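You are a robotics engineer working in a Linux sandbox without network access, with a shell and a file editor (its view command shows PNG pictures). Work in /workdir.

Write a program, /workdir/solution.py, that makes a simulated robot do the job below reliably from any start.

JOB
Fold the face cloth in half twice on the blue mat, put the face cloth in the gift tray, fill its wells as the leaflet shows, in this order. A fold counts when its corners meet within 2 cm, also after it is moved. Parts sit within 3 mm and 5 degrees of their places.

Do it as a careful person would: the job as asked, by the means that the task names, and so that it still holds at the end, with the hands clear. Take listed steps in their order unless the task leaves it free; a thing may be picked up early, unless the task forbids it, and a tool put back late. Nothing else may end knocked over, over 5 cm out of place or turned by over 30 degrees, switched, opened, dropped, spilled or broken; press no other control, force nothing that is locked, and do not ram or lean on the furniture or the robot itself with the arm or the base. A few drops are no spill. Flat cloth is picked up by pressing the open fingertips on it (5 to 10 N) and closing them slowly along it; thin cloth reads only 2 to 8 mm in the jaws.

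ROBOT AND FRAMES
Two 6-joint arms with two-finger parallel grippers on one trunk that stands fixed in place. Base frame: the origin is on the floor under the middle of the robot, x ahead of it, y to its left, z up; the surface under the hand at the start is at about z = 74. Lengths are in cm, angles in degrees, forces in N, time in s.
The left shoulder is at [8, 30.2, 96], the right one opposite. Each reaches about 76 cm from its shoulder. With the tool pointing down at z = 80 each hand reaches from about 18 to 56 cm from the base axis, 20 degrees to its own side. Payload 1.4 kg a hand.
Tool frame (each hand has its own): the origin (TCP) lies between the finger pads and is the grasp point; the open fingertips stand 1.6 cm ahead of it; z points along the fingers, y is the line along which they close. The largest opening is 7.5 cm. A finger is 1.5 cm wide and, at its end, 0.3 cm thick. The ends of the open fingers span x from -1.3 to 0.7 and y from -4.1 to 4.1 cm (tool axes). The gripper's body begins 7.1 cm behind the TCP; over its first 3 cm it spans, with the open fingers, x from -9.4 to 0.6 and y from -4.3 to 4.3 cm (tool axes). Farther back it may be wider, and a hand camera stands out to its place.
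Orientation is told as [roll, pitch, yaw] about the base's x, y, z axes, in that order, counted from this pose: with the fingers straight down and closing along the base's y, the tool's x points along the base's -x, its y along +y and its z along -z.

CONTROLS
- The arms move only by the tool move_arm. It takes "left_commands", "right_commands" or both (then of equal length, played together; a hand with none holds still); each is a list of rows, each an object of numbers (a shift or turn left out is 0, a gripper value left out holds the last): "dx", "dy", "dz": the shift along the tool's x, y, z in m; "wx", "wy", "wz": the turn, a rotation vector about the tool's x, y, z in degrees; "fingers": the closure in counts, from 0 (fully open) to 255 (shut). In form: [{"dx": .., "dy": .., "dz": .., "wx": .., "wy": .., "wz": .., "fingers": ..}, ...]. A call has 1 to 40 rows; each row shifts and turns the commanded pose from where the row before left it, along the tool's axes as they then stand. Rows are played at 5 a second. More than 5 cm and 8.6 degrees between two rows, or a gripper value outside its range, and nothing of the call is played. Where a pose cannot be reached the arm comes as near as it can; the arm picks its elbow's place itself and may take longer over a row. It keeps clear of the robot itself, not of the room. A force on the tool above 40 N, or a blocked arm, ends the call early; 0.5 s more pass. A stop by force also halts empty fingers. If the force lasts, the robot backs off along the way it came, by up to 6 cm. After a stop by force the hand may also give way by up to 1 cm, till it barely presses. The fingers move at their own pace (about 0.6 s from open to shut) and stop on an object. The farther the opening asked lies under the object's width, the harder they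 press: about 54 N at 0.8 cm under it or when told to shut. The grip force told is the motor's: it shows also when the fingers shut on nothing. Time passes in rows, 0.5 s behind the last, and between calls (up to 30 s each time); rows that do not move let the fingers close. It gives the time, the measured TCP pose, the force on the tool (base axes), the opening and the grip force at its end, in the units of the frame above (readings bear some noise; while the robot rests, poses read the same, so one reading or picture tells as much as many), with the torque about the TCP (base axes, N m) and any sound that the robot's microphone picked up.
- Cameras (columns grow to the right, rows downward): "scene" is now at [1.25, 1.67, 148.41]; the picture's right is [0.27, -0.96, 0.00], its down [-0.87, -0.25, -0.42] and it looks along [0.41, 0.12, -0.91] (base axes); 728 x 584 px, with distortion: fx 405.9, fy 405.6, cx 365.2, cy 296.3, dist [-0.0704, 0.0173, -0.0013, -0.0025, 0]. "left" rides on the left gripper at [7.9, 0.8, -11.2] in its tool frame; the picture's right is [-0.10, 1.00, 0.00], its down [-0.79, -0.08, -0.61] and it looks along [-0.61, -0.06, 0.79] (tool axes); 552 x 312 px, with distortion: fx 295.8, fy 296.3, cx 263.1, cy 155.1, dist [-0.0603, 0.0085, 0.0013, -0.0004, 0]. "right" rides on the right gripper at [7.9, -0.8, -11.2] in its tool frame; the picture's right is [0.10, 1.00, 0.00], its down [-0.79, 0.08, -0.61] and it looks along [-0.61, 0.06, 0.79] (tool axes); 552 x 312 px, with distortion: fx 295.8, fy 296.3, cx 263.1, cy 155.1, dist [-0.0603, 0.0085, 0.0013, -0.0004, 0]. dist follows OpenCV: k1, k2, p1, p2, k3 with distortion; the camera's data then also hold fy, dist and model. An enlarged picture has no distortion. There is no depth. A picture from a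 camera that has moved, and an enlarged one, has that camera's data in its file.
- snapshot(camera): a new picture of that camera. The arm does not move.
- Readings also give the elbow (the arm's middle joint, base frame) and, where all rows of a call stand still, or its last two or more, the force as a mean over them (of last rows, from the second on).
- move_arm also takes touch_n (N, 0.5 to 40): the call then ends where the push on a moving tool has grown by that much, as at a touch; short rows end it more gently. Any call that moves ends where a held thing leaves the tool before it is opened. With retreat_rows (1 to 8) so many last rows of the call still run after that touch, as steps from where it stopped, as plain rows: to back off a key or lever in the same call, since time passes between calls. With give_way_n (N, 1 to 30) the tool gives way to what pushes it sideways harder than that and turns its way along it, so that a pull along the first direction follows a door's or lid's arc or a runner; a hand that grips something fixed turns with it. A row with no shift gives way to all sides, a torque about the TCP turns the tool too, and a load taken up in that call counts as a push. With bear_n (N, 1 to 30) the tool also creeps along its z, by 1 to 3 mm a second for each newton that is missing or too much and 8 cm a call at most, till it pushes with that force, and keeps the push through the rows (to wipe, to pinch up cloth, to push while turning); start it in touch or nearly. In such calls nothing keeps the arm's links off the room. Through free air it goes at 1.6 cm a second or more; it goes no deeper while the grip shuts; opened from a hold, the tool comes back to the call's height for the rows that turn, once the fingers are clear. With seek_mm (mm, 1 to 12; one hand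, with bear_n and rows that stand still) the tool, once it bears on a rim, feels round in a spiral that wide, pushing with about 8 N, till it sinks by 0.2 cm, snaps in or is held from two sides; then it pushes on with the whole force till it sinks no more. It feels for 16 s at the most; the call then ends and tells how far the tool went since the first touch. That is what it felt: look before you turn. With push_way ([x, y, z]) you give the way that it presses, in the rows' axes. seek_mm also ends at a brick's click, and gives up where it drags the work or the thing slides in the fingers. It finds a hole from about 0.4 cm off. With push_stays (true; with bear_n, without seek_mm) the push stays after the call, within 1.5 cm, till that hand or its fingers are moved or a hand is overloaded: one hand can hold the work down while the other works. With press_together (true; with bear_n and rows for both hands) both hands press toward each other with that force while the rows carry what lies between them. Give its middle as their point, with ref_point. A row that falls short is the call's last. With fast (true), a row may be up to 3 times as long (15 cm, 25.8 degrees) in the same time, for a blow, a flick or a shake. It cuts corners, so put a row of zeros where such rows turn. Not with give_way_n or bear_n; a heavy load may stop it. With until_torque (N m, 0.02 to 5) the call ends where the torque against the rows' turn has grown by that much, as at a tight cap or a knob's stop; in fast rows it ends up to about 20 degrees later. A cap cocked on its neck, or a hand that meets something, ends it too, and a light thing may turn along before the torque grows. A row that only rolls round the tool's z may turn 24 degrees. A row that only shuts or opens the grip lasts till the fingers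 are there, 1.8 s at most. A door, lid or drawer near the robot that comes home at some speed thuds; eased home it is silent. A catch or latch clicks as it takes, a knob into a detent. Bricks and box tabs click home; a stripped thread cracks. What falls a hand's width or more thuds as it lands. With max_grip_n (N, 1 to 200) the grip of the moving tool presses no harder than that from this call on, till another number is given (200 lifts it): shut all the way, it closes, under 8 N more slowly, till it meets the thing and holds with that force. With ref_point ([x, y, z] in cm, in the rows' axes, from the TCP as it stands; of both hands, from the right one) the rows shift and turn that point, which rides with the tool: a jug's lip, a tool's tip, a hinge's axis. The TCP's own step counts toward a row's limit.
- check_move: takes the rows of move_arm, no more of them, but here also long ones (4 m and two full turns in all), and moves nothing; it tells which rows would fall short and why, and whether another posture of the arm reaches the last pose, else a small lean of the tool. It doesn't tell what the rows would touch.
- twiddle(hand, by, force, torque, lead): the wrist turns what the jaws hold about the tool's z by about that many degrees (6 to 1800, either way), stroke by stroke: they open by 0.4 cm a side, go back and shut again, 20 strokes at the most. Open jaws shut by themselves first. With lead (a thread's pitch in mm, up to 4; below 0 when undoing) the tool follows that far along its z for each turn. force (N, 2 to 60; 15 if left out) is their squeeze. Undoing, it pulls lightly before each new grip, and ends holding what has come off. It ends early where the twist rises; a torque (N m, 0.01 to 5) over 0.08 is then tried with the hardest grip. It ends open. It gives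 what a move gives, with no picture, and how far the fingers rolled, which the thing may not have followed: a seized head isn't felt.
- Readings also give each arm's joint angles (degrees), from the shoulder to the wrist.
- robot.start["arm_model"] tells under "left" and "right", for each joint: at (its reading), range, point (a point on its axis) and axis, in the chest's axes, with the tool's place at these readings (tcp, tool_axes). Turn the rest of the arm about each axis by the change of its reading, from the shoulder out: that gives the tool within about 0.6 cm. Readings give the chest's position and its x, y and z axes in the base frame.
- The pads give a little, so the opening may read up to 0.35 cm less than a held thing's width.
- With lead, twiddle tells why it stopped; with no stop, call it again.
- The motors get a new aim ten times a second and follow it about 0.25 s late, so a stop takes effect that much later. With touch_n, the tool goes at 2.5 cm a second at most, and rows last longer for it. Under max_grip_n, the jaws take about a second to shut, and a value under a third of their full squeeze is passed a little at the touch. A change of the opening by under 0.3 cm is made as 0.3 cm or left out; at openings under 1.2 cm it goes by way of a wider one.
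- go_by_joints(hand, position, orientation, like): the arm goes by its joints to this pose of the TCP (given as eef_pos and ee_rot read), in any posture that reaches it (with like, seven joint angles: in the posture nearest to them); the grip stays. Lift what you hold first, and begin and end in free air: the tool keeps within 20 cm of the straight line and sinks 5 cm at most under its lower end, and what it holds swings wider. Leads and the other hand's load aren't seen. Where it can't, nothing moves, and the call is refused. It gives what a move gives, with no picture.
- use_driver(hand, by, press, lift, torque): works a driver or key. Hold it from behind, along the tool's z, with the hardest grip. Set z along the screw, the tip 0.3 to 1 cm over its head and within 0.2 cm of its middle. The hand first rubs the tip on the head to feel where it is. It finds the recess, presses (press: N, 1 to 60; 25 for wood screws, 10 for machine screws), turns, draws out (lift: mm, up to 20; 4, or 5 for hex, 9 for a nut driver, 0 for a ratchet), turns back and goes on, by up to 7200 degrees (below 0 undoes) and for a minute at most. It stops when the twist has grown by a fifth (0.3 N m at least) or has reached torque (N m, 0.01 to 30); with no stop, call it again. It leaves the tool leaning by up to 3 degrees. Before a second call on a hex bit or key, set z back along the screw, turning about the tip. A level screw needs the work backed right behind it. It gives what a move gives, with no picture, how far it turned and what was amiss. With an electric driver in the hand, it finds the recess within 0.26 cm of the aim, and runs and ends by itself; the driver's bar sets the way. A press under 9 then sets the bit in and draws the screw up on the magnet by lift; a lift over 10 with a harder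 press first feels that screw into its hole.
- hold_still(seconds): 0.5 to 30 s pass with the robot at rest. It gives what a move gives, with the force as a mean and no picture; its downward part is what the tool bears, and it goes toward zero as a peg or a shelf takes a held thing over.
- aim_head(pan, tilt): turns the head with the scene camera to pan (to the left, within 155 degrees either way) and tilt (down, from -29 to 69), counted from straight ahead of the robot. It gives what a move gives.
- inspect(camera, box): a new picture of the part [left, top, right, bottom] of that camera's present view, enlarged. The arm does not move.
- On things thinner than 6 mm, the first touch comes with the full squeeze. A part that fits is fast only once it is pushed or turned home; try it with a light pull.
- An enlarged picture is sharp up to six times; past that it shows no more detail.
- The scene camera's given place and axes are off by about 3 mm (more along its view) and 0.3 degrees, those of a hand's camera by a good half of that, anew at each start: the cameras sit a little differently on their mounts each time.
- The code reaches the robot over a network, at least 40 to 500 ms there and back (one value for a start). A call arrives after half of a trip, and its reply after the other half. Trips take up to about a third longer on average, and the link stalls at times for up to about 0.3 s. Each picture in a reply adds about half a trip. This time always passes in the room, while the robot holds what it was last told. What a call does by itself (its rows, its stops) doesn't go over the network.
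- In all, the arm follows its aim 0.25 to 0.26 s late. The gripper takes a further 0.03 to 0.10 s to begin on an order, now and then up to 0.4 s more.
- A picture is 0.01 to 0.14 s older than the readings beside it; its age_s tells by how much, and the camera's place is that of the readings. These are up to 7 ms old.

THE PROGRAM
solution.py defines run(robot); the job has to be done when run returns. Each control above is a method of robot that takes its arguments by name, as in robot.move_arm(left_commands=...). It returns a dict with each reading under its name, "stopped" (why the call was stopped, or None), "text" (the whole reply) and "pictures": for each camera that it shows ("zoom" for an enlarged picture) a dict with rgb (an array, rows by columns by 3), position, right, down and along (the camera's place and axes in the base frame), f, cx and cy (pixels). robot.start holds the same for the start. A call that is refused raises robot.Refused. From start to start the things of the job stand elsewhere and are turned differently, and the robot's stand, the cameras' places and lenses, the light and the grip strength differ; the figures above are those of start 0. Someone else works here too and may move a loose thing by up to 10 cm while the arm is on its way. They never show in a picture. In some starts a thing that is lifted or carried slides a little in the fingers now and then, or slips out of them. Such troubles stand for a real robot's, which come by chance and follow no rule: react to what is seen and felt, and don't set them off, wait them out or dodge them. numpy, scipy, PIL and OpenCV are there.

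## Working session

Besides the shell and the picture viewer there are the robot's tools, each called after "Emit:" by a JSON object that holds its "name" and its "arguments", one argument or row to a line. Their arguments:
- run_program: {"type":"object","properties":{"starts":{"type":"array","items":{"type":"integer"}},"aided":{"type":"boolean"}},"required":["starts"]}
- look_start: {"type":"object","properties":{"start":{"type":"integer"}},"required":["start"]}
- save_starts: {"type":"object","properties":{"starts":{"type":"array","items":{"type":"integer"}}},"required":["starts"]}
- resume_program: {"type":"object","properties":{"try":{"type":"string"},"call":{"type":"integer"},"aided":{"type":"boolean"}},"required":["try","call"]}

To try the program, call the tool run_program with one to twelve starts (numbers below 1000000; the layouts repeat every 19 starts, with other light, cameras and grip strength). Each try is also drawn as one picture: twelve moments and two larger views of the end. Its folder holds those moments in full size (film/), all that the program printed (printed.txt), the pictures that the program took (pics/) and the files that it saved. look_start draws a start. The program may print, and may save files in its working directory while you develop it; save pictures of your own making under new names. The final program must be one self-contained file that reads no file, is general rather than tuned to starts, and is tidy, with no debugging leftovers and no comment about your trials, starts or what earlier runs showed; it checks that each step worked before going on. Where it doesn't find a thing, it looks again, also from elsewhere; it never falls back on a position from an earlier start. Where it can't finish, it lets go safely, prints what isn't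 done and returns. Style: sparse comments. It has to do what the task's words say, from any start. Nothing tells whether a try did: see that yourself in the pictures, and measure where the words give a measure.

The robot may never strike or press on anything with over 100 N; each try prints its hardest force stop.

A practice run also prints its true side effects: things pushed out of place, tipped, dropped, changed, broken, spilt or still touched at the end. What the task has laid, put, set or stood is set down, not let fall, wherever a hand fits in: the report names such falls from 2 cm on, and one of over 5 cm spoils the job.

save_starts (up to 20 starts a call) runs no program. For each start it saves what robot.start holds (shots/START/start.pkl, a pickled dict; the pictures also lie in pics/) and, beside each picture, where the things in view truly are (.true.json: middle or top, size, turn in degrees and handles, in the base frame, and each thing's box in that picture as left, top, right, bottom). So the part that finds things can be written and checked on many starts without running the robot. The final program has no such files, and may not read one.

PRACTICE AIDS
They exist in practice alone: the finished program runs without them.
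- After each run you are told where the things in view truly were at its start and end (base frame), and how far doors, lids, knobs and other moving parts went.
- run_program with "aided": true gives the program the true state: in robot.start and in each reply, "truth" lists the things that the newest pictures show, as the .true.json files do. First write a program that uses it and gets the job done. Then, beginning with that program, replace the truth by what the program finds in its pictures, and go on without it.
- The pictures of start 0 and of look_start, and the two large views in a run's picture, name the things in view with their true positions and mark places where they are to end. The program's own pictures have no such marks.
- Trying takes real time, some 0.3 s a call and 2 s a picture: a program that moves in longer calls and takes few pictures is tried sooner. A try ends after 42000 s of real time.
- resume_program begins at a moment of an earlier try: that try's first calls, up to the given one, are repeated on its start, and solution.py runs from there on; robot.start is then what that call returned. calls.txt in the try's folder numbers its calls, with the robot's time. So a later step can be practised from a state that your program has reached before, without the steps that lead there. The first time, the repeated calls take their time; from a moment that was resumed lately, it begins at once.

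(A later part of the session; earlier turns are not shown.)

```bash
cd /workdir && cat src/a_geom.py src/c_motion.py src/g_clothsee.py src/e_colour.py
```

```text
import copy
from contextlib import suppress
from itertools import product

import cv2
import numpy as np
from scipy import ndimage as ndi
from scipy.optimize import least_squares
from scipy.spatial.transform import Rotation

UP = np.array([0.0, 0.0, 1.0])
DOWN_POSE = np.diag([-1.0, 1.0, -1.0])


def unit(v):
    v = np.asarray(v, float)
    return v / np.maximum(np.linalg.norm(v, axis=-1, keepdims=True), 1e-9)


def dist(a, b):
    return np.linalg.norm(np.subtract(a, b), axis=-1)


def dot(a, b):
    return (a * b).sum(-1)


def wrap(angle, period=360.0):
    return (angle + period / 2) % period - period / 2


def heading(v):
    return np.degrees(np.arctan2(v[..., 1], v[..., 0]))


def way(angle):
    a = np.radians(angle)
    return np.stack([np.cos(a), np.sin(a), 0 * a], -1)


def at(xy, z):
    xy = np.asarray(xy, float)
    return np.stack(np.broadcast_arrays(xy[..., 0], xy[..., 1], z), -1)


def grid(*ranges):
    """All combinations of these values, one a row."""
    return np.stack(np.meshgrid(*ranges, indexing='ij'), -1).reshape(-1, len(ranges)).astype(float)


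def apply(R, v):
    return (R @ np.asarray(v, float)[..., None])[..., 0]


def turn(axis, angle):
    return from_rotvec(unit(axis) * np.asarray(angle, float)[..., None])


def from_rotvec(v):
    v = np.radians(v)
    if v.ndim == 1:
        return cv2.Rodrigues(v)[0]
    return Rotation.from_rotvec(v.reshape(-1, 3)).as_matrix().reshape(v.shape + (3,))


def tilt_of(R):
    return np.degrees(np.arccos(np.clip(R[..., 2, 2], -1, 1)))


def to_rotvec(R):
    return np.degrees(Rotation.from_matrix(R).as_rotvec())


def from_rpy(rpy):
    return Rotation.from_euler('xyz', rpy, degrees=True).as_matrix() @ DOWN_POSE


def to_rpy(R):
    return Rotation.from_matrix(R @ DOWN_POSE).as_euler('xyz', degrees=True)


class View:
    """A picture with its camera."""

    def __init__(self, pic):
        self.rgb = pic['rgb']
        self.pos = np.array(pic['position'], float)
        u, _, vt = np.linalg.svd(np.array([pic['right'], pic['down'], pic['along']], float).T)
        self.R = u @ vt
        self.f = np.array([pic['f'], pic.get('fy', pic['f'])], float)
        self.c = np.array([pic['cx'], pic['cy']], float)
        self.dist = np.array(pic.get('dist', np.zeros(5)), float)
        self.h, self.w = self.rgb.shape[:2]

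    def _distort(self, x, y):
        k1, k2, p1, p2, k3 = self.dist
        r2 = np.minimum(x * x + y * y, 2.0)
        k = 1 + r2 * (k1 + r2 * (k2 + r2 * k3))
        return (x * k + 2 * p1 * x * y + p2 * (r2 + 2 * x * x),
                y * k + p1 * (r2 + 2 * y * y) + 2 * p2 * x * y)

    def project(self, points):
        q = (np.asarray(points, float) - self.pos) @ self.R
        z = np.maximum(q[..., 2], 1e-3)
        x, y = q[..., 0] / z, q[..., 1] / z
        return np.stack(self._distort(x, y) if self.dist.any() else (x, y), -1) * self.f + self.c

    def holds(self, points, margin=0):
        px = self.project(points)
        ahead = (np.asarray(points, float) - self.pos) @ self.R[:, 2] > 2
        return ahead & (px >= margin).all(-1) & (px < [self.w - margin, self.h - margin]).all(-1)

    def shifted(self, x):
        """The same picture, with the camera turned by x[:3] and shifted by x[3:]."""
        view = copy.copy(self)
        view.R, view.pos = from_rotvec(x[:3]) @ self.R, self.pos + x[3:]
        return view

    def scaled(self, factor):
        view = copy.copy(self)
        view.w, view.h = round(self.w * factor), round(self.h * factor)
        view.rgb = cv2.resize(self.rgb, (view.w, view.h), interpolation=cv2.INTER_AREA)
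        ratio = np.array([view.w / self.w, view.h / self.h])
        view.f, view.c = self.f * ratio, (self.c + 0.5) * ratio - 0.5
        return view

    def rays(self, px):
        n = (np.asarray(px, float) - self.c) / self.f
        p = n.copy()
        for _ in range(6 if self.dist.any() else 0):
            p += n - np.stack(self._distort(p[..., 0], p[..., 1]), -1)
        return np.concatenate([p, np.ones_like(p[..., :1])], -1) @ self.R.T

    def on_level(self, px, z):
        d = self.rays(px)
        return self.pos + d * ((z - self.pos[2]) / np.minimum(d[..., 2], -1e-3))[..., None]


class Mishap(Exception):
    """A step did not work."""


def persist(step, back_off, done, most):
    """Repeats a step until the work is done, and backs off after each mishap."""
    mishap = None
    for _ in range(most):
        try:
            if mishap:
                print('Trying again, as %s.' % mishap)
                back_off()
            mishap = None
            step()
        except Mishap as raised:
            mishap = raised
        if done():
            return
    raise mishap or Mishap('the tries ran out')


class Hand:
    """One arm. Its joints read with constant errors, which are learnt from its camera's pictures of the tray."""
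    # Joint offsets, turn and shift of the arm's base, turn and shift of the camera's mount.
    FAULT_SPREAD = np.array([0.6, 0.6, 0.7, 2.5, 2.5, 3.0] + [0.3] * 3 + [0.5] * 3 + [0.2] * 6)
    PLAY = np.array([0.25] * 3 + [0.1] * 3)

    def __init__(self, name, start):
        self.name, self.side = name, 1 if name == 'left' else -1
        self.kin = Kinematics(start['arm_model'][name], np.array(start['chest position'], float))
        self.fault, self.looks, self.load = np.zeros(18), [], None
        self.read(start)
        self.resync()
        self.width = self.opening

    def forget(self):
        self.fault, self.looks = np.zeros(18), []
        self.p, self.R = self.reading
        self.resync()

    def read(self, reply):
        self.reading = np.array(reply[self.name + '_eef_pos'], float), from_rpy(reply[self.name + '_ee_rot'])
        self.opening, self.grip = float(reply[self.name + '_opening']), float(reply[self.name + '_gripper_force'])
        self.p, self.R = self.true(*self.reading, self.fault)

    def resync(self):
        self.order, self.aim = self.reading, (self.p, self.R)

    def true(self, p, R, fault):
        """Where the tool truly is when it is read at this pose."""
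        _, points, axes = self.kin.chain(p, R)
        spins = [axis * offset for axis, offset in zip(axes, fault)]
        for point, spin in zip(points[::-1] + [at((40, 0), MAT_Z)], spins[::-1] + [fault[6:9]]):
            Q = from_rotvec(spin)
            p, R = point + apply(Q, p - point), Q @ R
        return p + fault[9:12], R

    def told(self, p, R, rounds=4):
        """The pose to ask for, to get the tool truly to this one."""
        q, Q = p, R
        for _ in range(rounds):
            a, A = self.true(q, Q, self.fault)
            q, Q = q + p - a, R @ A.swapaxes(-1, -2) @ Q
        return q, Q

    def margin(self, p, R):
        return self.kin.margin(*self.told(p, R, 1))

    def camera(self, mount, reading, fault):
        p, R = self.true(*reading, fault)
        return p + R @ (mount[0] + fault[15:]), R @ from_rotvec(fault[12:15]) @ mount[1]

    def learn(self, view, covariance):
        """Takes in a picture whose camera has been put in its true place."""
        def misses(fault):
            found = [fault / self.FAULT_SPREAD]
            for view, weight in self.looks:
                p, R = self.camera(view.mount, view.reading, fault)
                found.append(weight @ np.r_[to_rotvec(R @ view.R.T), p - view.pos])
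            return np.concatenate(found)
        self.looks.append((view, np.linalg.cholesky(np.linalg.inv(covariance + np.diag(self.PLAY ** 2))).T))
        self.fault = least_squares(misses, self.fault, loss='soft_l1', f_scale=2, diff_step=1e-4, max_nfev=8).x
        self.p, self.R = self.true(*self.reading, self.fault)
        self.aim = self.true(*self.order, self.fault)

    def rows_to(self, order, count, width):
        (start, axes), rows = self.order, []
        whole = to_rotvec(axes.T @ order[1])
        for share in np.arange(1, count + 1) / count:
            p, R = self.order
            q, Q = self.kin.within_reach(start + (order[0] - start) * share, axes @ from_rotvec(whole * share))
            shift, spin = R.T @ (q - p), to_rotvec(R.T @ Q)
            shift, spin = (v * min(1, most / (np.linalg.norm(v) + 1e-9)) for v, most in ((shift, 4.95), (spin, 8.5)))
            rows.append(dict(zip(('dx', 'dy', 'dz', 'wx', 'wy', 'wz'), np.r_[(shift / 100).round(5), spin.round(2)].tolist())))
            if width != self.width:
                rows[-1]['fingers'] = counts(self.width + (width - self.width) * share)
            self.order = p + R @ shift, R @ from_rotvec(spin)
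        self.width = width
        return rows


def counts(width):
    return int(round(255 * (1 - np.clip(width, 0, 7.5) / 7.5)))


class Body:
    """The robot's calls, in true poses."""

    def __init__(self, robot):
        self.robot = robot
        self.hands = self.left, self.right = Hand('left', robot.start), Hand('right', robot.start)

    def note(self, reply):
        for hand in self.hands:
            if hand.name + '_eef_pos' in reply:
                hand.read(reply)
        return reply

    def play(self, rows, may_stop=False, **options):
        for first in range(0, max(map(len, rows.values())), 40):
            commands = {hand.name + '_commands': some[first:first + 40] for hand, some in rows.items()}
            try:
                reply = self.note(self.robot.move_arm(**commands, **options))
            except self.robot.Refused as refusal:
                reply = {'stopped': 'a move was refused: %s' % refusal}
            stop = reply['stopped'] or next((key for key in reply if 'out of reach' in key), None)
            if stop or 'bear_n' in options:
                for hand in rows:
                    hand.resync()
            if stop and not may_stop:
                raise Mishap(stop)
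            if stop:
                return stop

    def move(self, paths, step=4.3, spin=7.5, **options):
        """Straight lines through {hand: [(place, axes), ...]}, the hands in step; a third entry is the opening."""
        rows = {hand: [] for hand in paths}
        for goals in zip(*paths.values()):
            orders = [hand.told(np.asarray(goal[0], float), goal[1]) for hand, goal in zip(paths, goals)]
            count = max(max(dist(p, hand.order[0]) / step, np.linalg.norm(to_rotvec(hand.order[1].T @ R)) / spin)
                        for hand, (p, R) in zip(paths, orders))
            for hand, goal, order in zip(paths, goals, orders):
                rows[hand] += hand.rows_to(order, max(1, int(np.ceil(count))), goal[2] if len(goal) > 2 else hand.width)
                hand.aim = np.asarray(goal[0], float), goal[1]
        return self.play(rows, **options)

    def go(self, hand, p, R=None, **options):
        return self.move({hand: [(p, hand.aim[1] if R is None else R)]}, **options)

    def stay(self, hand, count, **options):
        return self.play({hand: [{'dx': 0.0}] * count}, **options)

    def hold_still(self, seconds):
        self.note(self.robot.hold_still(seconds=seconds))

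    def jaws(self, hands, width, **options):
        for hand in hands:
            hand.width = width
        return self.play({hand: [{'fingers': counts(width)}] for hand in hands}, **options)

    def settle(self, hands, within=0.12, rounds=3):
        """Makes up for what the soft joints leave the tools short of their aims."""
        aims = {hand: [hand.aim] for hand in hands}
        for _ in range(rounds):
            if all(dist(hand.p, hand.aim[0]) < within for hand in hands):
                break
            for hand in hands:
                hand.resync()
            self.move(aims)

    def snap(self, hand=None):
        camera = hand.name if hand else 'scene'
        view = View(self.note(self.robot.snapshot(camera=camera))['pictures'][camera])
        if hand:
            p, R = view.reading = hand.reading
            view.mount = R.T @ (view.pos - p), R.T @ view.R
            view.pos, view.R = hand.camera(view.mount, view.reading, hand.fault)
        return view

    def zoom(self, view, points, pad=6):
        px = view.project(np.reshape(points, (-1, 3)))
        lo = np.clip(px.min(0) - pad, 0, [view.w - 20, view.h - 20])
        hi = np.clip(px.max(0) + pad, lo + 19, [view.w - 1, view.h - 1])
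        box = [int(lo[0]), int(lo[1]), int(hi[0]), int(hi[1])]
        return View(self.note(self.robot.inspect(camera='scene', box=box))['pictures']['zoom'])


CLOTH_SIDE = 27.6
CLOTH_TOP = MAT_Z + 0.6


def cloth_and_mat(view, mat):
    """For each pixel, how likely it shows cloth, and the mat; in deep shade the two differ by hue alone."""
    shares = colour_shares(view, mat)
    rgb = cv2.GaussianBlur(view.rgb, (0, 0), 1.2) + 4.0
    warmth = np.log(rgb[..., 0] / rgb[..., 1] * mat[1] / mat[0])
    shade = rgb[..., 1] < 0.75 * exposed_like(view, mat)[1]
    cloth = shares['cream'] + shares['purple'] + shares['white'] + 0.5 * shares['wood']
    return np.maximum(cloth, shade & (warmth > 0.16)), np.maximum(shares['mat'], shade & (warmth < 0.07))


def cloth_mask(view, mat, area, on_wood):
    """The largest patch of cloth within that area of the picture."""
    cloth = sum(map(colour_shares(view, mat).get, ('cream', 'purple', 'white'))) if on_wood else cloth_and_mat(view, mat)[0]
    mask = ndi.binary_opening((cloth > 0.4) & (area > 0)).astype(np.uint8)
    slit = cv2.getStructuringElement(cv2.MORPH_ELLIPSE, (1 + 2 * int(0.7 * view.f[0] / (view.pos[2] - MAT_Z)),) * 2)
    patches, count = ndi.label(cv2.morphologyEx(mask, cv2.MORPH_CLOSE, slit))
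    if not count:
        return np.zeros_like(area)
    best = 1 + ndi.sum(cloth, patches, np.arange(1, count + 1)).argmax()
    return ndi.binary_fill_holes(patches == best).astype(np.uint8)


def outline_of(view, mask, levels=(CLOTH_TOP,), gap=0.2):
    """The outline, anticlockwise and evenly spaced, of a slab that fills the mask on each of these levels."""
    rows, cols = np.nonzero(mask[::4, ::4])
    if len(rows) < 20:
        return np.zeros((0, 2))
    seen = view.on_level(4 * np.c_[cols, rows], levels[0])[:, :2]
    cell, low = 0.08, seen.min(0) - 2
    x, y = np.meshgrid(*(np.arange(a, min(b, a + 60), cell) for a, b in zip(low, seen.max(0) + 2)))
    plan = np.min([sample(mask * 255, view.project(at(np.dstack([x, y]), z))) for z in levels], 0)
    contours = cv2.findContours((plan > 127).astype(np.uint8), cv2.RETR_EXTERNAL, cv2.CHAIN_APPROX_NONE)[0]
    if not contours or max(map(len, contours)) < 60:
        return np.zeros((0, 2))
    points = ndi.gaussian_filter1d(low + cell * max(contours, key=len)[:, 0], 1, axis=0, mode='wrap')
    if cv2.contourArea(points.astype(np.float32), True) < 0:
        points = points[::-1]
    run = np.r_[0, np.cumsum(np.linalg.norm(np.diff(points, axis=0), axis=1))]
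    return np.stack([np.interp(np.arange(0, run[-1], gap), run, c) for c in points.T], -1)


def edge_offsets(view, cloth, mat, ends, out, z, span=3.0):
    """How far out from the line between these ends the cloth meets the mat, at each end; None where too little shows."""
    runs, steps = np.linspace(0.03, 0.97, 48), np.arange(-span, span, 0.05)
    px = view.project(at(ends[0] + runs[:, None, None] * (ends[1] - ends[0]) + steps[:, None] * out[:2], z))
    inside, outside = (ndi.uniform_filter1d(sample(share.astype(np.float32), px), 12, axis=1) for share in (cloth, mat))
    score = np.minimum(inside[:, :-16], outside[:, 16:]) + 0.2 * (inside[:, :-16] - inside[:, 16:] - abs(inside[:, 8:-8] - 0.5))
    seen = score.max(1) > 0.65
    runs, offsets = runs[seen], steps[8:-8][score.argmax(1)][seen]
    if len(runs) < 12 or np.ptp(runs) < 0.4:
        return None
    return least_squares(lambda x: x[0] + (x[1] - x[0]) * runs - offsets, [np.median(offsets)] * 2, loss='cauchy', f_scale=0.15).x


def fit_line(points):
    """A point on the best line, its direction (as the points run), and the points' scatter."""
    mean = points.mean(0)
    _, s, vt = np.linalg.svd(points - mean, full_matrices=False)
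    return mean, vt[0] * np.sign(vt[0] @ (points[-1] - points[0])), s[1] / np.sqrt(len(points))


def crossing(one, other):
    return one[0] + one[1] * np.linalg.lstsq(np.c_[one[1], -other[1]], other[0] - one[0], rcond=None)[0][0]


class Corner:
    """A corner of an outline: its place, the headings of its two sides, and how far it is from a crisp right angle."""

    def __init__(self, outline, i, reach=17):
        ring = np.roll(outline, -i, 0)
        ahead, behind = fit_line(ring[2:reach]), fit_line(ring[-2:-reach:-1])
        self.p, self.run = crossing(ahead, behind), 0.2 * i
        self.ahead, self.behind = heading(ahead[1]), heading(behind[1])
        self.angle = (self.behind - self.ahead) % 360
        self.blunt = np.linalg.norm(ring[np.arange(-4, 5)] - self.p, axis=1).min()
        self.flaw = abs(self.angle - 88) / 30 + self.blunt / 0.3 + (ahead[2] + behind[2]) / 0.15


def corners_of(outline):
    if len(outline) < 60:
        return []
    before, after = outline - np.roll(outline, 8, 0), np.roll(outline, -8, 0) - outline
    bend = np.degrees(np.arctan2(before[:, 0] * after[:, 1] - before[:, 1] * after[:, 0], (before * after).sum(1)))
    peaks = np.nonzero((bend > 45) & (bend == ndi.maximum_filter1d(bend, 13, mode='wrap')))[0]
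    return sorted((Corner(outline, i) for i in peaks), key=lambda c: c.flaw)


def corner_pairs(outline):
    """The right and the left corner of each edge that faces away from the robot, the crispest first."""
    corners = [corner for corner in corners_of(outline) if corner.flaw < 2.2]
    pairs = [(a, b) for a, b in product(corners, corners)
             if a.flaw + b.flaw < 3.3 and 23 < (b.run - a.run) % (0.2 * len(outline)) < 33 and a.p[1] < b.p[1]]
    return sorted(pairs, key=lambda pair: pair[0].flaw + pair[1].flaw)[:3]


def quad_of(outline, ahead):
    """The near right, far right, far left and near left corners of a nearly square-cornered outline, or None."""
    if len(outline) < 100:
        return None
    ahead += wrap(cv2.minAreaRect(outline.astype(np.float32))[2] - ahead, 90)
    sides = []
    for out in ahead + np.array([-90, 0, 90, 180]):
        depth, across = outline @ way(out)[:2], outline @ way(out + 90)[:2]
        middle = abs(across - (across.max() + across.min()) / 2) < 0.38 * np.ptp(across)
        side = middle & (depth > (depth.max() + depth.min()) / 2)
        if side.sum() < 10:
            return None
        sides.append(fit_line(outline[side]))
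    if max(side[2] for side in sides) > 0.8:
        return None
    return np.array([crossing(sides[k - 1], sides[k]) for k in range(4)])


# Colours as log ratios to the mat's, with the range of their shading and the tolerance of their hue.
PALETTE = {
    'mat': ((0.0, 0.0, 0.0), (-0.7, 0.15), 0.06),
    'cream': ((0.74, 0.5, 0.24), (-0.75, 0.1), 0.06),
    'white': ((0.85, 0.66, 0.47), (-0.2, 0.3), 0.05),
    'wood': ((0.66, 0.3, -0.1), (-0.3, 0.15), 0.07),
    'brown': ((0.3, -0.12, -0.6), (-0.8, 0.2), 0.08),
    'amber': ((0.3, -0.7, -1.7), (-0.6, 0.3), 0.25),
    'cyan': ((0.2, 0.5, 0.5), (-0.9, 0.25), 0.09),
    'purple': ((0.55, 0.1, 0.35), (-1.0, 0.2), 0.1),
    'black': ((-0.5, -0.66, -0.8), (-1.0, 0.3), 0.1),
}
COLOURS = list(PALETTE)


def mat_colour(view, area):
    """The colour of the bluest large part of that area of the picture."""
    px = cv2.blur(view.rgb, (5, 5))[area > 0].astype(float)
    blue = np.log((px[:, 2] + 10) / (px[:, 0] + 10))
    lo, hi = np.percentile(blue, (70, 92))
    return np.median(px[(blue >= lo) & (blue <= hi)], 0)


def exposed_like(view, mat):
    """The mat's colour at this picture's exposure."""
    px = cv2.blur(view.rgb, (5, 5))[::3, ::3].reshape(-1, 3).astype(float) + 1
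    gain = px[:, 0] / mat[0]
    off = np.abs(np.log(px / np.minimum(gain[:, None] * mat + 1, 256))).max(1)
    same = (off < 0.07) & (px[:, 0] < 240) & (px[:, 0] > 30)
    return mat * np.percentile(gain[same], 60) if same.mean() > 0.02 else mat * 125 / mat[0]


def colour_shares(view, mat):
    """For each pixel, how likely each colour of the palette is."""
    levels = np.log(np.arange(48) * 255 / 47 + 8).astype(np.float32)
    table = np.stack(np.meshgrid(levels, levels, levels, indexing='ij'), -1).reshape(-1, 3)
    mat, likely = exposed_like(view, mat), []
    for ratio, (dark, light), tolerance in PALETTE.values():
        cost = np.inf
        for shade in np.linspace(dark, light, 7):
            d = table - np.log(np.minimum(mat * np.exp(np.add(ratio, shade)), 255) + 8).astype(np.float32)
            level = d.mean(1)
            cost = np.minimum(cost, (((d - level[:, None]) ** 2).sum(1)) / tolerance ** 2 + (level / 0.15) ** 2)
        likely.append((1 + cost / 4) ** -3)
    likely = np.stack(likely, -1)
    likely /= 0.5 * (likely.max(1) + likely.sum(1))[:, None] + 0.004
    index = np.round(cv2.GaussianBlur(view.rgb, (0, 0), 0.8) * (47 / 255)).astype(int) @ [48 * 48, 48, 1]
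    return dict(zip(COLOURS, np.moveaxis(likely[index], -1, 0).copy()))
```

```bash
cd /workdir && cat src/i_worker.py src/z_run.py; cat exp/log.py exp/full.py
```

```text
class Worker(Body):
    """The robot at the table: what it has seen there, and its ways between the things."""
    PARKED = {'left': (116, 33, 99, 0, 0, 0), 'right': (-35, 24, 98, 0, 0, 0)}
    GAZES = ((24, 58), (50, 62), (-8, 62))

    def __init__(self, robot):
        super().__init__(robot)
        self.room = Room()
        self.gaze = self.view = self.mat = self.mat_front = self.mat_area = self.back = None
        self.tray = self.board = self.ground = None
        self.goods, self.found, self.packed, self.cloth_packed = make_goods(), {}, [], False
        self.doubts, self.trail = [], 52

    def raised(self, hand, pose, z):
        """That pose, lifted to at least z and drawn in as far as the arm needs for it."""
        polar = hand.kin.polar(*pose)
        if polar[2] >= z:
            return pose
        x = grid(np.arange(0, 12, 1.5), np.arange(0, 31, 10))
        x = x[np.argsort(x[:, 0] + x[:, 1] / 5)]
        polar[2] = z
        p, R = hand.kin.pose(polar - x[:, :1] * [0, 1, 0, 0, 0, 0] - x[:, 1:] * [0, 0, 0, 0, 0, 1])
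        best = np.minimum(hand.margin(p, R), 2.5).argmax()
        return p[best], R[best]

    def route(self, hand, p, R):
        """The way up, and the way round and down to this pose, as low as it can be."""
        hand.resync()
        load, enough, bulges = (None, 1.5, (0,)) if hand.load is None else (hand.load.points, 1.1, (0, 5, -5, 10, -10, 15, -15))
        for z, bulge in product(np.arange(MAT_Z + 3, MAT_Z + 27, 1.5 if load is None else 0.8), bulges):
            start, goal = self.raised(hand, hand.aim, z), self.raised(hand, (p, R), z)
            poses = hand.kin.arc(start, goal, 48, bulge)
            if bulge and hand.margin(*poses)[4:-4].min() < 3:
                continue
            gaps = self.room.clearance(hand, *poses, hand.opening, (), load)
            if gaps.min() > enough or gaps.min() > min(gaps[0], gaps[-1]) - 0.2 and z > MAT_Z + 12:
                break
        else:
            bulge = 0
        count = 1 + int(max(dist(start[0], goal[0]) / 6 + abs(bulge) / 2, np.linalg.norm(to_rotvec(start[1].T @ goal[1])) / 22,
                            abs(hand.kin.polar(*start)[3] - hand.kin.polar(*goal)[3]) / 22))
        onward = list(zip(*hand.kin.arc(start, goal, count, bulge))) + [(p, R)] * int(goal[0][2] > p[2] + 0.01)
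        return [start] * (start is not hand.aim), onward

    def travel(self, hand, p, R):
        up, onward = self.route(hand, p, R)
        if up:
            self.move({hand: up})
            self.settle([hand], 0.4, 1)
        self.move({hand: onward}, step=4.3 if hand.load is None else 3.1)

    def parked(self, hand):
        return dist(hand.p, hand.kin.pose(self.PARKED[hand.name])[0]) < 3

    def park(self, *hands):
        paths = {hand: sum(self.route(hand, *hand.kin.pose(self.PARKED[hand.name])), [])
                 for hand in hands or self.hands if not self.parked(hand)}
        if paths:
            length = max(map(len, paths.values()))
            self.move({hand: path + path[-1:] * (length - len(path)) for hand, path in paths.items()})

    def turn_head(self, gaze):
        if gaze != self.gaze:
            self.robot.aim_head(pan=gaze[0], tilt=gaze[1])
            self.gaze, self.view = gaze, self.snap()

    def find_mat(self):
        self.turn_head(self.GAZES[0])
        self.mat = mat_colour(self.view, cover(self.view, [at(rectangle((18, 35), (42, 20)), MAT_Z)]))
        blue = colour_shares(self.view, self.mat)['mat']
        strip = grid(np.arange(20.5, 40, 0.25), np.arange(-5, 45, 1.0), [MAT_Z]).reshape(-1, 50, 3)
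        rows = sample(blue, self.view.project(strip)).mean(1)
        self.mat_front = strip[np.argmax(rows > 0.6 * rows.max()), 0, 0]
        patches = ndi.label(ndi.binary_opening(blue > 0.5, iterations=2))[0]
        largest = patches == 1 + np.bincount(patches.ravel(), minlength=2)[1:].argmax()
        self.mat_area = outline_round(self.view.on_level(np.argwhere(largest)[::7, ::-1], MAT_Z))

    def spot_wooden(self, kind, known, hiding=()):
        """The tray or the board, where it was known to be or elsewhere in view; None if it is not made out."""
        for thing, enough in [(copy.copy(known), 0.6)] * (known is not None) + [(None, 0.5)]:
            if thing is None:
                view = self.snap()
                thing = search_wooden(view, kind, self.robot_in(view) | cover(view, hiding), known)
            view = self.zoom(self.view, thing.box(), 10)
            hidden = self.robot_in(view) | cover(view, list(hiding) + (self.contents(thing) if kind is Tray else []))
            if fit_wooden(view, thing, (10, 6, 4, 3, 2), hidden) > enough:
                return thing

    def find_wooden(self, kind, known):
        for gaze in self.GAZES:
            self.turn_head(gaze)
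            thing = self.spot_wooden(kind, known)
            if thing:
                break
        self.turn_head(self.GAZES[0])
        if not thing:
            raise Mishap('the %s is not to be seen' % kind.__name__.lower())
        return thing

    def find_tray(self):
        self.note_tray(self.find_wooden(Tray, self.tray))

    def tray_moved(self, hiding=()):
        """Looks, as far as the arms and these solids let it be seen, whether the tray is still in its place."""
        tray = self.spot_wooden(Tray, self.tray, hiding)
        if tray and dist(tray.box(), self.tray.box()).max() > 0.7:
            self.hold_still(2)
            self.note_tray(self.spot_wooden(Tray, tray, hiding) or tray)
            return True
        return False

    def note_tray(self, tray):
        self.tray = tray
        self.room.put('tray', tray.solids())
        self.room.put('cloth', self.cloth_solid(tray))
        for good in self.packed:
            self.place(seated(good, tray))
        self.back = max(59.0, tray.box()[:, 0].max() + 2)
        self.room.put('leaflet', [at(rectangle((15, 45), (self.back + 15 + step / 3, 10)), MAT_Z + step + 6) for step in range(0, 25, 6)])

    def cloth_solid(self, tray):
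        return [tray.world(grid((-14.7, 1.7), (-8.2, 8.2), (0.5, 4.0)))] * self.cloth_packed

    def contents(self, tray):
        return self.cloth_solid(tray) + [seated(good, tray).solid() for good in self.packed]

    def place(self, found):
        self.found[found.good.name] = found
        self.room.put(found.good.name, [found.solid()])

    def lose(self, good, near):
        """Forgets where a good is; the search for it begins near there."""
        self.found.pop(good.name, None)
        self.room.put(good.name, [])
        self.trail = near[1]

    def doubt(self, found):
        self.doubts.append(found)
        self.lose(found.good, found.p)

    def others(self, good):
        return [found.solid() for found in self.found.values() if found.good is not good]

    def sight(self, view, near, hiding=(), floor=0.0):
        return Sight(view, self.mat, near, self.robot_in(view) | cover(view, hiding), floor)

    def follow_goods(self):
        """Fits the loose goods anew where they were, and forgets those that have gone."""
        known = [found for found in self.found.values() if found.good not in self.packed]
        if known:
            points = np.vstack([found.solid() for found in known])
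            sight = self.sight(self.zoom(self.view, points, 12), points.mean(0))
        for before in known:
            found = refit(sight, before, self.ground, (0.3, 0.3, 3, 3, 3), (0.2, 0.15, 0.1, 0.08, 0.08))
            self.place(found)
            if found.score < max(0.7, 0.8 * before.score):
                self.lose(found.good, found.p)

    def search(self, goods, area, hiding=()):
        """The likeliest poses of these goods in that part of the table."""
        view = self.zoom(self.view, [at(area, MAT_Z), at(area, MAT_Z + 6)])
        sight = self.sight(view, at(area.mean(0), MAT_Z), self.others(None) + list(hiding))
        return [found for found in (seek_good(sight, good, self.ground, area) for good in goods) if found]

    def seek_goods(self):
        """Searches the mat, part by part, and then the tray for the goods whose places are not known."""
        def lost():
            return [good for good in self.goods if good.name not in self.found]
        strips = [(self.trail, 0.0)] + [(y, 0.1) for y in (52, 14, -22) if abs(y - self.trail) > 8]
        parts = [(rectangle((23, 26), (37, y)), [self.tray.box()], odds) for y, odds in strips] + [(self.tray.box()[:4, :2], [], 0.2)]
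        options = []
        for gaze, (area, hiding, odds) in product(self.GAZES, parts):
            if not lost():
                break
            self.turn_head(gaze)
            for found in self.search(lost(), area, hiding):
                doubts = sum(doubt.good is found.good and dist(doubt.p, found.p) < 2.5 for doubt in self.doubts)
                options.append((found.score - odds - 0.12 * doubts, found))
            enough = 1.03 if hiding else 0.8 if gaze != self.GAZES[-1] else 0.62
            for worth, found in sorted(options, key=lambda option: -option[0]):
                if worth > enough and found.good in lost():
                    self.place(found)
        self.turn_head(self.GAZES[0])

    def close_look(self, found):
        """The good's pose from an enlarged picture, whichever way up it lies."""
        sight, good = self.sight(self.zoom(self.view, found.solid(), 12), found.p), found.good
        other = seek_good(sight, good, self.ground, circle(4, found.p[:2]))
        fits = [refit(sight, one, self.ground, (0.2, 0.2, 3, 6, 6), FINE) for one in (found, other) if one]
        self.place(fits[-1] if fits[-1].score > fits[0].score + 0.04 else fits[0])
        return self.found[good.name]

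    def survey(self):
        self.find_tray()
        self.board = self.find_wooden(Board, self.board)
        self.room.put('board', [self.board.box()])
        self.ground = Ground(self.board, self.tray, self.cloth_packed)
        self.follow_goods()
        self.seek_goods()

    def fingers_in(self, view, hand):
        return cover(view, [solid @ hand.R.T + hand.p for solid in finger_solids(hand.opening)], 4)

    def robot_in(self, view):
        """A mask of the arms and their stand in a picture of the scene camera."""
        cube, solids = grid((-1, 1), (-1, 1), (-1, 1)), [STAND]
        for hand in self.hands:
            joints = hand.kin.chain(hand.p, hand.R)[1][1:5]
            solids += [np.vstack([a + 4.5 * cube, b + 4.5 * cube]) for a, b in zip(joints, joints[1:])]
            parts = finger_solids(hand.opening) + [CAMERA + 2 * cube, hand.kin.wrist + UP * 3 + 4.5 * cube]
            parts += [] if hand.load is None else [hand.load.points]
            solids += [part @ hand.R.T + hand.p for part in parts]
        return cover(view, solids, 2)

    def view_tray(self, hand):
        """Looks at the tray with the wrist turned three ways, and more if a look fails."""
        x = grid(np.arange(-180, 180, 15), np.arange(-10, 41, 10), (-20, 0, 20), (22, 26, 30, 34), (2, 8))
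        R = grip_axes(*x[:, :3].T)
        gaze = R @ unit([-0.55, 0, 0.84])
        p = self.tray.world(x[:, 4:] * [1, 0, 0]) - gaze * x[:, 3:4] - R @ CAMERA
        fit = np.nonzero((p[:, 2] > MAT_Z + 9) & (self.room.ease(hand, p, R, 7.5) > 1.9))[0]
        roll = hand.kin.chain(p[fit], R[fit])[0][:, 5]
        cost = x[fit, 3] / 8 + 3 * gaze[fit, 2] + abs(x[fit, 2]) / 60 - x[fit, 4] / 12
        for tried, wanted in enumerate((-70, 0, 70, 35, -35)):
            if len(hand.looks) >= 3 or tried - len(hand.looks) > 1 or not len(fit):
                break
            best = fit[np.argmin(cost + abs(roll - wanted) / 20)]
            self.travel(hand, p[best], R[best])
            view = self.snap(hand)
            placed = place_camera(view, self.tray, self.fingers_in(view, hand), (6.0, 2.0) if len(hand.looks) < 2 else (2.0, 0.7))
            if placed:
                hand.learn(view.shifted(placed[0]), placed[1])
        self.park(hand)

    def calibrate(self, hand):
        """Learns an arm's errors; looks taken while the tray was moved are thrown away."""
        for _ in range(3):
            before = self.tray.box()
            self.view_tray(hand)
            self.find_tray()
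            if dist(before, self.tray.box()).max() < 0.4 and len(hand.looks) > 1:
                return
            hand.forget()
        raise Mishap('the %s camera does not make out the tray' % hand.name)

    def get_ready(self):
        self.park()
        self.find_mat()
        self.survey()
        for hand in self.hands:
            self.calibrate(hand)


def run(robot):
    worker = Worker(robot)
    folder, packer = Folder(worker), Packer(worker)
    try:
        worker.get_ready()
        folder.fold_and_pack()
        packer.fill_wells()
        print('The cloth is folded and in the tray, and the wells are filled.')
    except (Mishap, robot.Refused) as mishap:
        left = ['first fold', 'second fold'][folder.done:] + ['cloth into the tray'] * (not worker.cloth_packed)
        left += ['%s into its well' % good.name for good in worker.goods if good not in worker.packed]
        print('Stopped, as %s. Not done: %s.' % (mishap, ', '.join(left)))
        for tidy in (packer.put_away, packer.back_off):
            with suppress(Mishap, robot.Refused):
                tidy()


import pickle, time, traceback
np.set_printoptions(precision=1, suppress=True, linewidth=200)
TRAYS = {0: [43.5, -9.1], 1: [34.8, -13.6], 2: [33.3, 1.6], 3: [38.1, -16.0], 4: [35.0, -18.1], 5: [38.8, -7.8], 6: [37.2, -21.2], 7: [36.2, -16.1], 8: [38.7, -21.5], 9: [35.4, -2.5], 10: [47.1, -3.0], 11: [32.5, -17.3], 12: [42.7, 0.9], 13: [35.2, -19.8], 14: [35.6, -18.7], 15: [36.8, -6.4], 16: [33.3, -14.8], 17: [33.2, -5.3], 18: [35.6, -12.1]}
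ARM_MODEL = {'left': {'at': [-7.2, 15.17, 0.0, 92.04, 72.65, 90.25, -7.48], 'range': [[-148.0, 173.0], [-88.0, 118.0], [0.0, 0.0], [2.0, 175.0], [-88.0, 88.0], [2.0, 178.0], [-118.0, 118.0]], 'point': [[6.0, 30.0, -4.09], [7.98, 30.25, 0.0], [7.98, 30.25, 0.0], [14.84, 31.11, 25.48], [39.82, 34.27, 23.96], [43.76, 34.77, 16.57], [39.85, 34.29, 13.03]], 'axis': [[0.0, 0.0, -1.0], [-0.1253, 0.9921, 0.0], [0.0, 0.0, 0.0], [-0.1253, 0.9921, 0.0], [-0.1253, 0.9921, 0.0], [0.9921, 0.1253, 0.0025], [-0.0019, -0.0046, 1.0]], 'slides': [False, False, False, False, False, False, False], 'tcp': [35.47, 34.37, -0.08], 'tool_axes': [[-1.0, 0.0049, -0.0019], [0.0049, 1.0, 0.0046], [0.0019, 0.0046, -1.0]]}, 'right': {'at': [49.86, 28.6, 0.0, 73.27, 77.72, 89.64, 49.62], 'range': [[-148.0, 173.0], [-88.0, 118.0], [0.0, 0.0], [2.0, 175.0], [-88.0, 88.0], [2.0, 178.0], [-118.0, 118.0]], 'point': [[6.0, -30.0, -4.09], [7.29, -28.47, 0.0], [7.29, -28.47, 0.0], [15.43, -18.81, 23.18], [31.68, 0.46, 24.01], [34.27, 3.52, 16.64], [31.72, 0.54, 13.08]], 'axis': [[0.0, 0.0, 1.0], [-0.7645, 0.6446, 0.0], [0.0, 0.0, 0.0], [-0.7645, 0.6446, 0.0], [-0.7645, 0.6446, 0.0], [-0.6446, -0.7645, -0.0072], [-0.0001, 0.0096, -1.0]], 'slides': [False, False, False, False, False, False, False], 'tcp': [27.32, 0.64, -0.01], 'tool_axes': [[-1.0, -0.0042, 0.0001], [-0.0042, 0.9999, 0.0096], [-0.0001, 0.0096, -1.0]]}}
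T0, STATE, LOG = time.time(), {'time': 0, 'truth': {}}, []


def log(*a):
    with open('log.txt', 'a') as f:
        print('%4.0f/%4.0f' % (STATE['time'], time.time() - T0), *a, file=f)


def remember(reply):
    STATE['time'], STATE['reply'] = reply.get('time', STATE['time']), reply
    for t in reply.get('truth', []):
        if 'centre' in t:
            STATE['truth'][t['name']] = dict(t, time=STATE['time'])


def cloth():
    t = STATE['truth'].get('face cloth')
    return '' if not t else str(t['own_corners']).replace(', ', ',') + ' o%.2f t%.1f' % (t['lies_open'], t['top_z']) + ' (old)' * (t['time'] < STATE['time'] - 1)


def mismatch():
    t = STATE['truth'].get('face cloth')
    if not t:
        return ''
    c = np.array(t['own_corners'])[:, :2]
    return ' '.join('%d%d:%.1f' % (i, j, dist(c[i], c[j])) for i, j in ((0, 3), (1, 2), (0, 1), (2, 3), (0, 2), (1, 3)) if dist(c[i], c[j]) < 12)


_note, _play = Body.note, Body.play


def note(self, reply):
    remember(reply)
    return _note(self, reply)


def play(self, rows, may_stop=False, **options):
    try:
        return _play(self, rows, may_stop, **options)
    finally:
        r = STATE['reply']
        log('  ', '%dr' % max(map(len, rows.values())), *(k for k in options if k != 'push_way'), r['stopped'] or '',
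            *('%s%s e%s Fz%.0f o%.2f' % (h.name[0], h.p, (10 * (h.p - h.aim[0])).round().astype(int), r[h.name + '_force'][2], h.opening) for h in rows),
            cloth() if STATE.get('cloth') else '')
        if r['stopped'] or any('out of reach' in k for k in r):
            log('TEXT', r['text'].replace('\n', ' | ')[:900])


Body.note, Body.play = note, play


def traced(cls, *names):
    for name in names:
        def wrapper(self, *a, _f=getattr(cls, name), _n=name, **k):
            log('>', _n)
            out = _f(self, *a, **k)
            if out is not None:
                log('<', _n, str(out).replace('\n', '')[:200])
            return out
        setattr(cls, name, wrapper)


def layout(robot):
    remember(robot.start)
    robot.start.setdefault('arm_model', ARM_MODEL)
    t = STATE['truth'].get('gift tray')
    return min(TRAYS, key=lambda n: dist(TRAYS[n], t['centre'][:2])) if t else -1


def rel(ahead):
    c = np.array(STATE['truth']['face cloth']['own_corners'])[:, :2]
    M = np.array([way(ahead), way(ahead + 90)])[:, :2]
    pairs = [(i, j) for i in range(4) for j in range(i) if dist(c[i], c[j]) < 12]
    return ' '.join('%d-%d(%.1f %.1f)' % (i, j, *(M @ (c[i] - c[j]))) for i, j in pairs if i + j != 2 and i + j != 4) + ' max %.1f' % max([dist(c[i], c[j]) for i, j in pairs] or [99])

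traced(Folder, 'pinch', 'plan_drag', 'laid_corners', 'quad', 'corner_leads', 'unmoved', 'plan_spread', 'back_off')
traced(Worker, 'tray_moved')
traced(Packer, 'try_well', 'back_off')
_fw = fit_wooden


def fit_wooden(view, thing, reaches, hidden=None):
    out = _fw(view, thing, reaches, hidden)
    if reaches[0] == 10:
        log('    wood', type(thing).__name__, thing.pose, '%.2f' % out)
    return out


def dump(w, f):
    pickle.dump({'%.1f' % STATE['time']: ([h.fault.tolist() for h in w.hands], f.ahead, f.side)}, open('state.pkl', 'ab'))


def after(cls, name, then):
    def wrapper(self, *a, _f=getattr(cls, name), **k):
        STATE['good'] = a[0].name if name == 'pack' else STATE.get('good')
        out = _f(self, *a, **k)
        then(self, *a)
        return out
    setattr(cls, name, wrapper)


def cloth_step(name):
    def then(f):
        f.worker.snap()
        dump(f.worker, f)
        if 'face cloth' in STATE['truth']:
            log('==', name, cloth(), f.side, rel(f.ahead))
    after(Folder, name, then)


for _n in ('fold_once', 'fold_twice', 'to_tray'):
    cloth_step(_n)
after(Packer, 'pack', lambda k, g: log('==', g.name, true_good(g.name)))
after(Worker, 'get_ready', lambda w: (log('== ready', *[(len(h.looks), h.fault[:6]) for h in w.hands], *['%s %.2f' % (n, f.score) for n, f in w.found.items()]), STATE.update(cloth=1)))
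_sighted = Folder.sighted


def sighted(self, hold, height):
    out = _sighted(self, hold, height)
    log('    sighted', hold.hand.name, 'none' if out is hold else '%.2f' % ((out.edge - hold.edge) @ -way(hold.inward)), hold.edge, '%.0f' % hold.inward, 'lean', hold.lean)
    return out


Folder.sighted = sighted
_onto = Folder.onto_end


def onto_end(self, hold, corner):
    out = _onto(self, hold, corner)
    log('    onto_end %.2f' % ((out.edge - hold.edge) @ way(hold.inward)))
    return out


Folder.onto_end = onto_end
traced(Folder, 'put_back')
_bear = Packer.bear


def bear(self, hand, force, rows, **k):
    g = hand.load.good
    if force == 5 and NAMES[g.name] in STATE['truth']:
        t, tr = STATE['truth'][NAMES[g.name]], STATE['truth']['gift tray']
        off = np.array(t['centre']) - tr['centre'] - turn(UP, tr['yaw'] + 90) @ at(TRUE_WELL[g.name], 0)
        log('    AIM', g.name, hand.name, 'lean', hand.load.lean, 'w', hand.load.width, (10 * off @ turn(UP, heading(-hand.R[:, 0]))).round()[:2])
    return _bear(self, hand, force, rows, **k)


Packer.bear = bear
_run = run


def run(robot):
    log('layout', layout(robot))
    try:
        _run(robot)
    except Exception as e:
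        log(traceback.format_exc())
        print(repr(e))
    robot.aim_head(pan=0, tilt=58)
    t = STATE['truth'].get('gift tray')
    if t:
        w = Body(robot)
        w.zoom(w.snap(), np.array(t['centre']) + grid((-17, 17), (-17, 17), [0]))
        log('== end', *[n + ' ' + true_good(n).split('WELL')[-1] for n in NAMES], _cloth(), rel(0))
```

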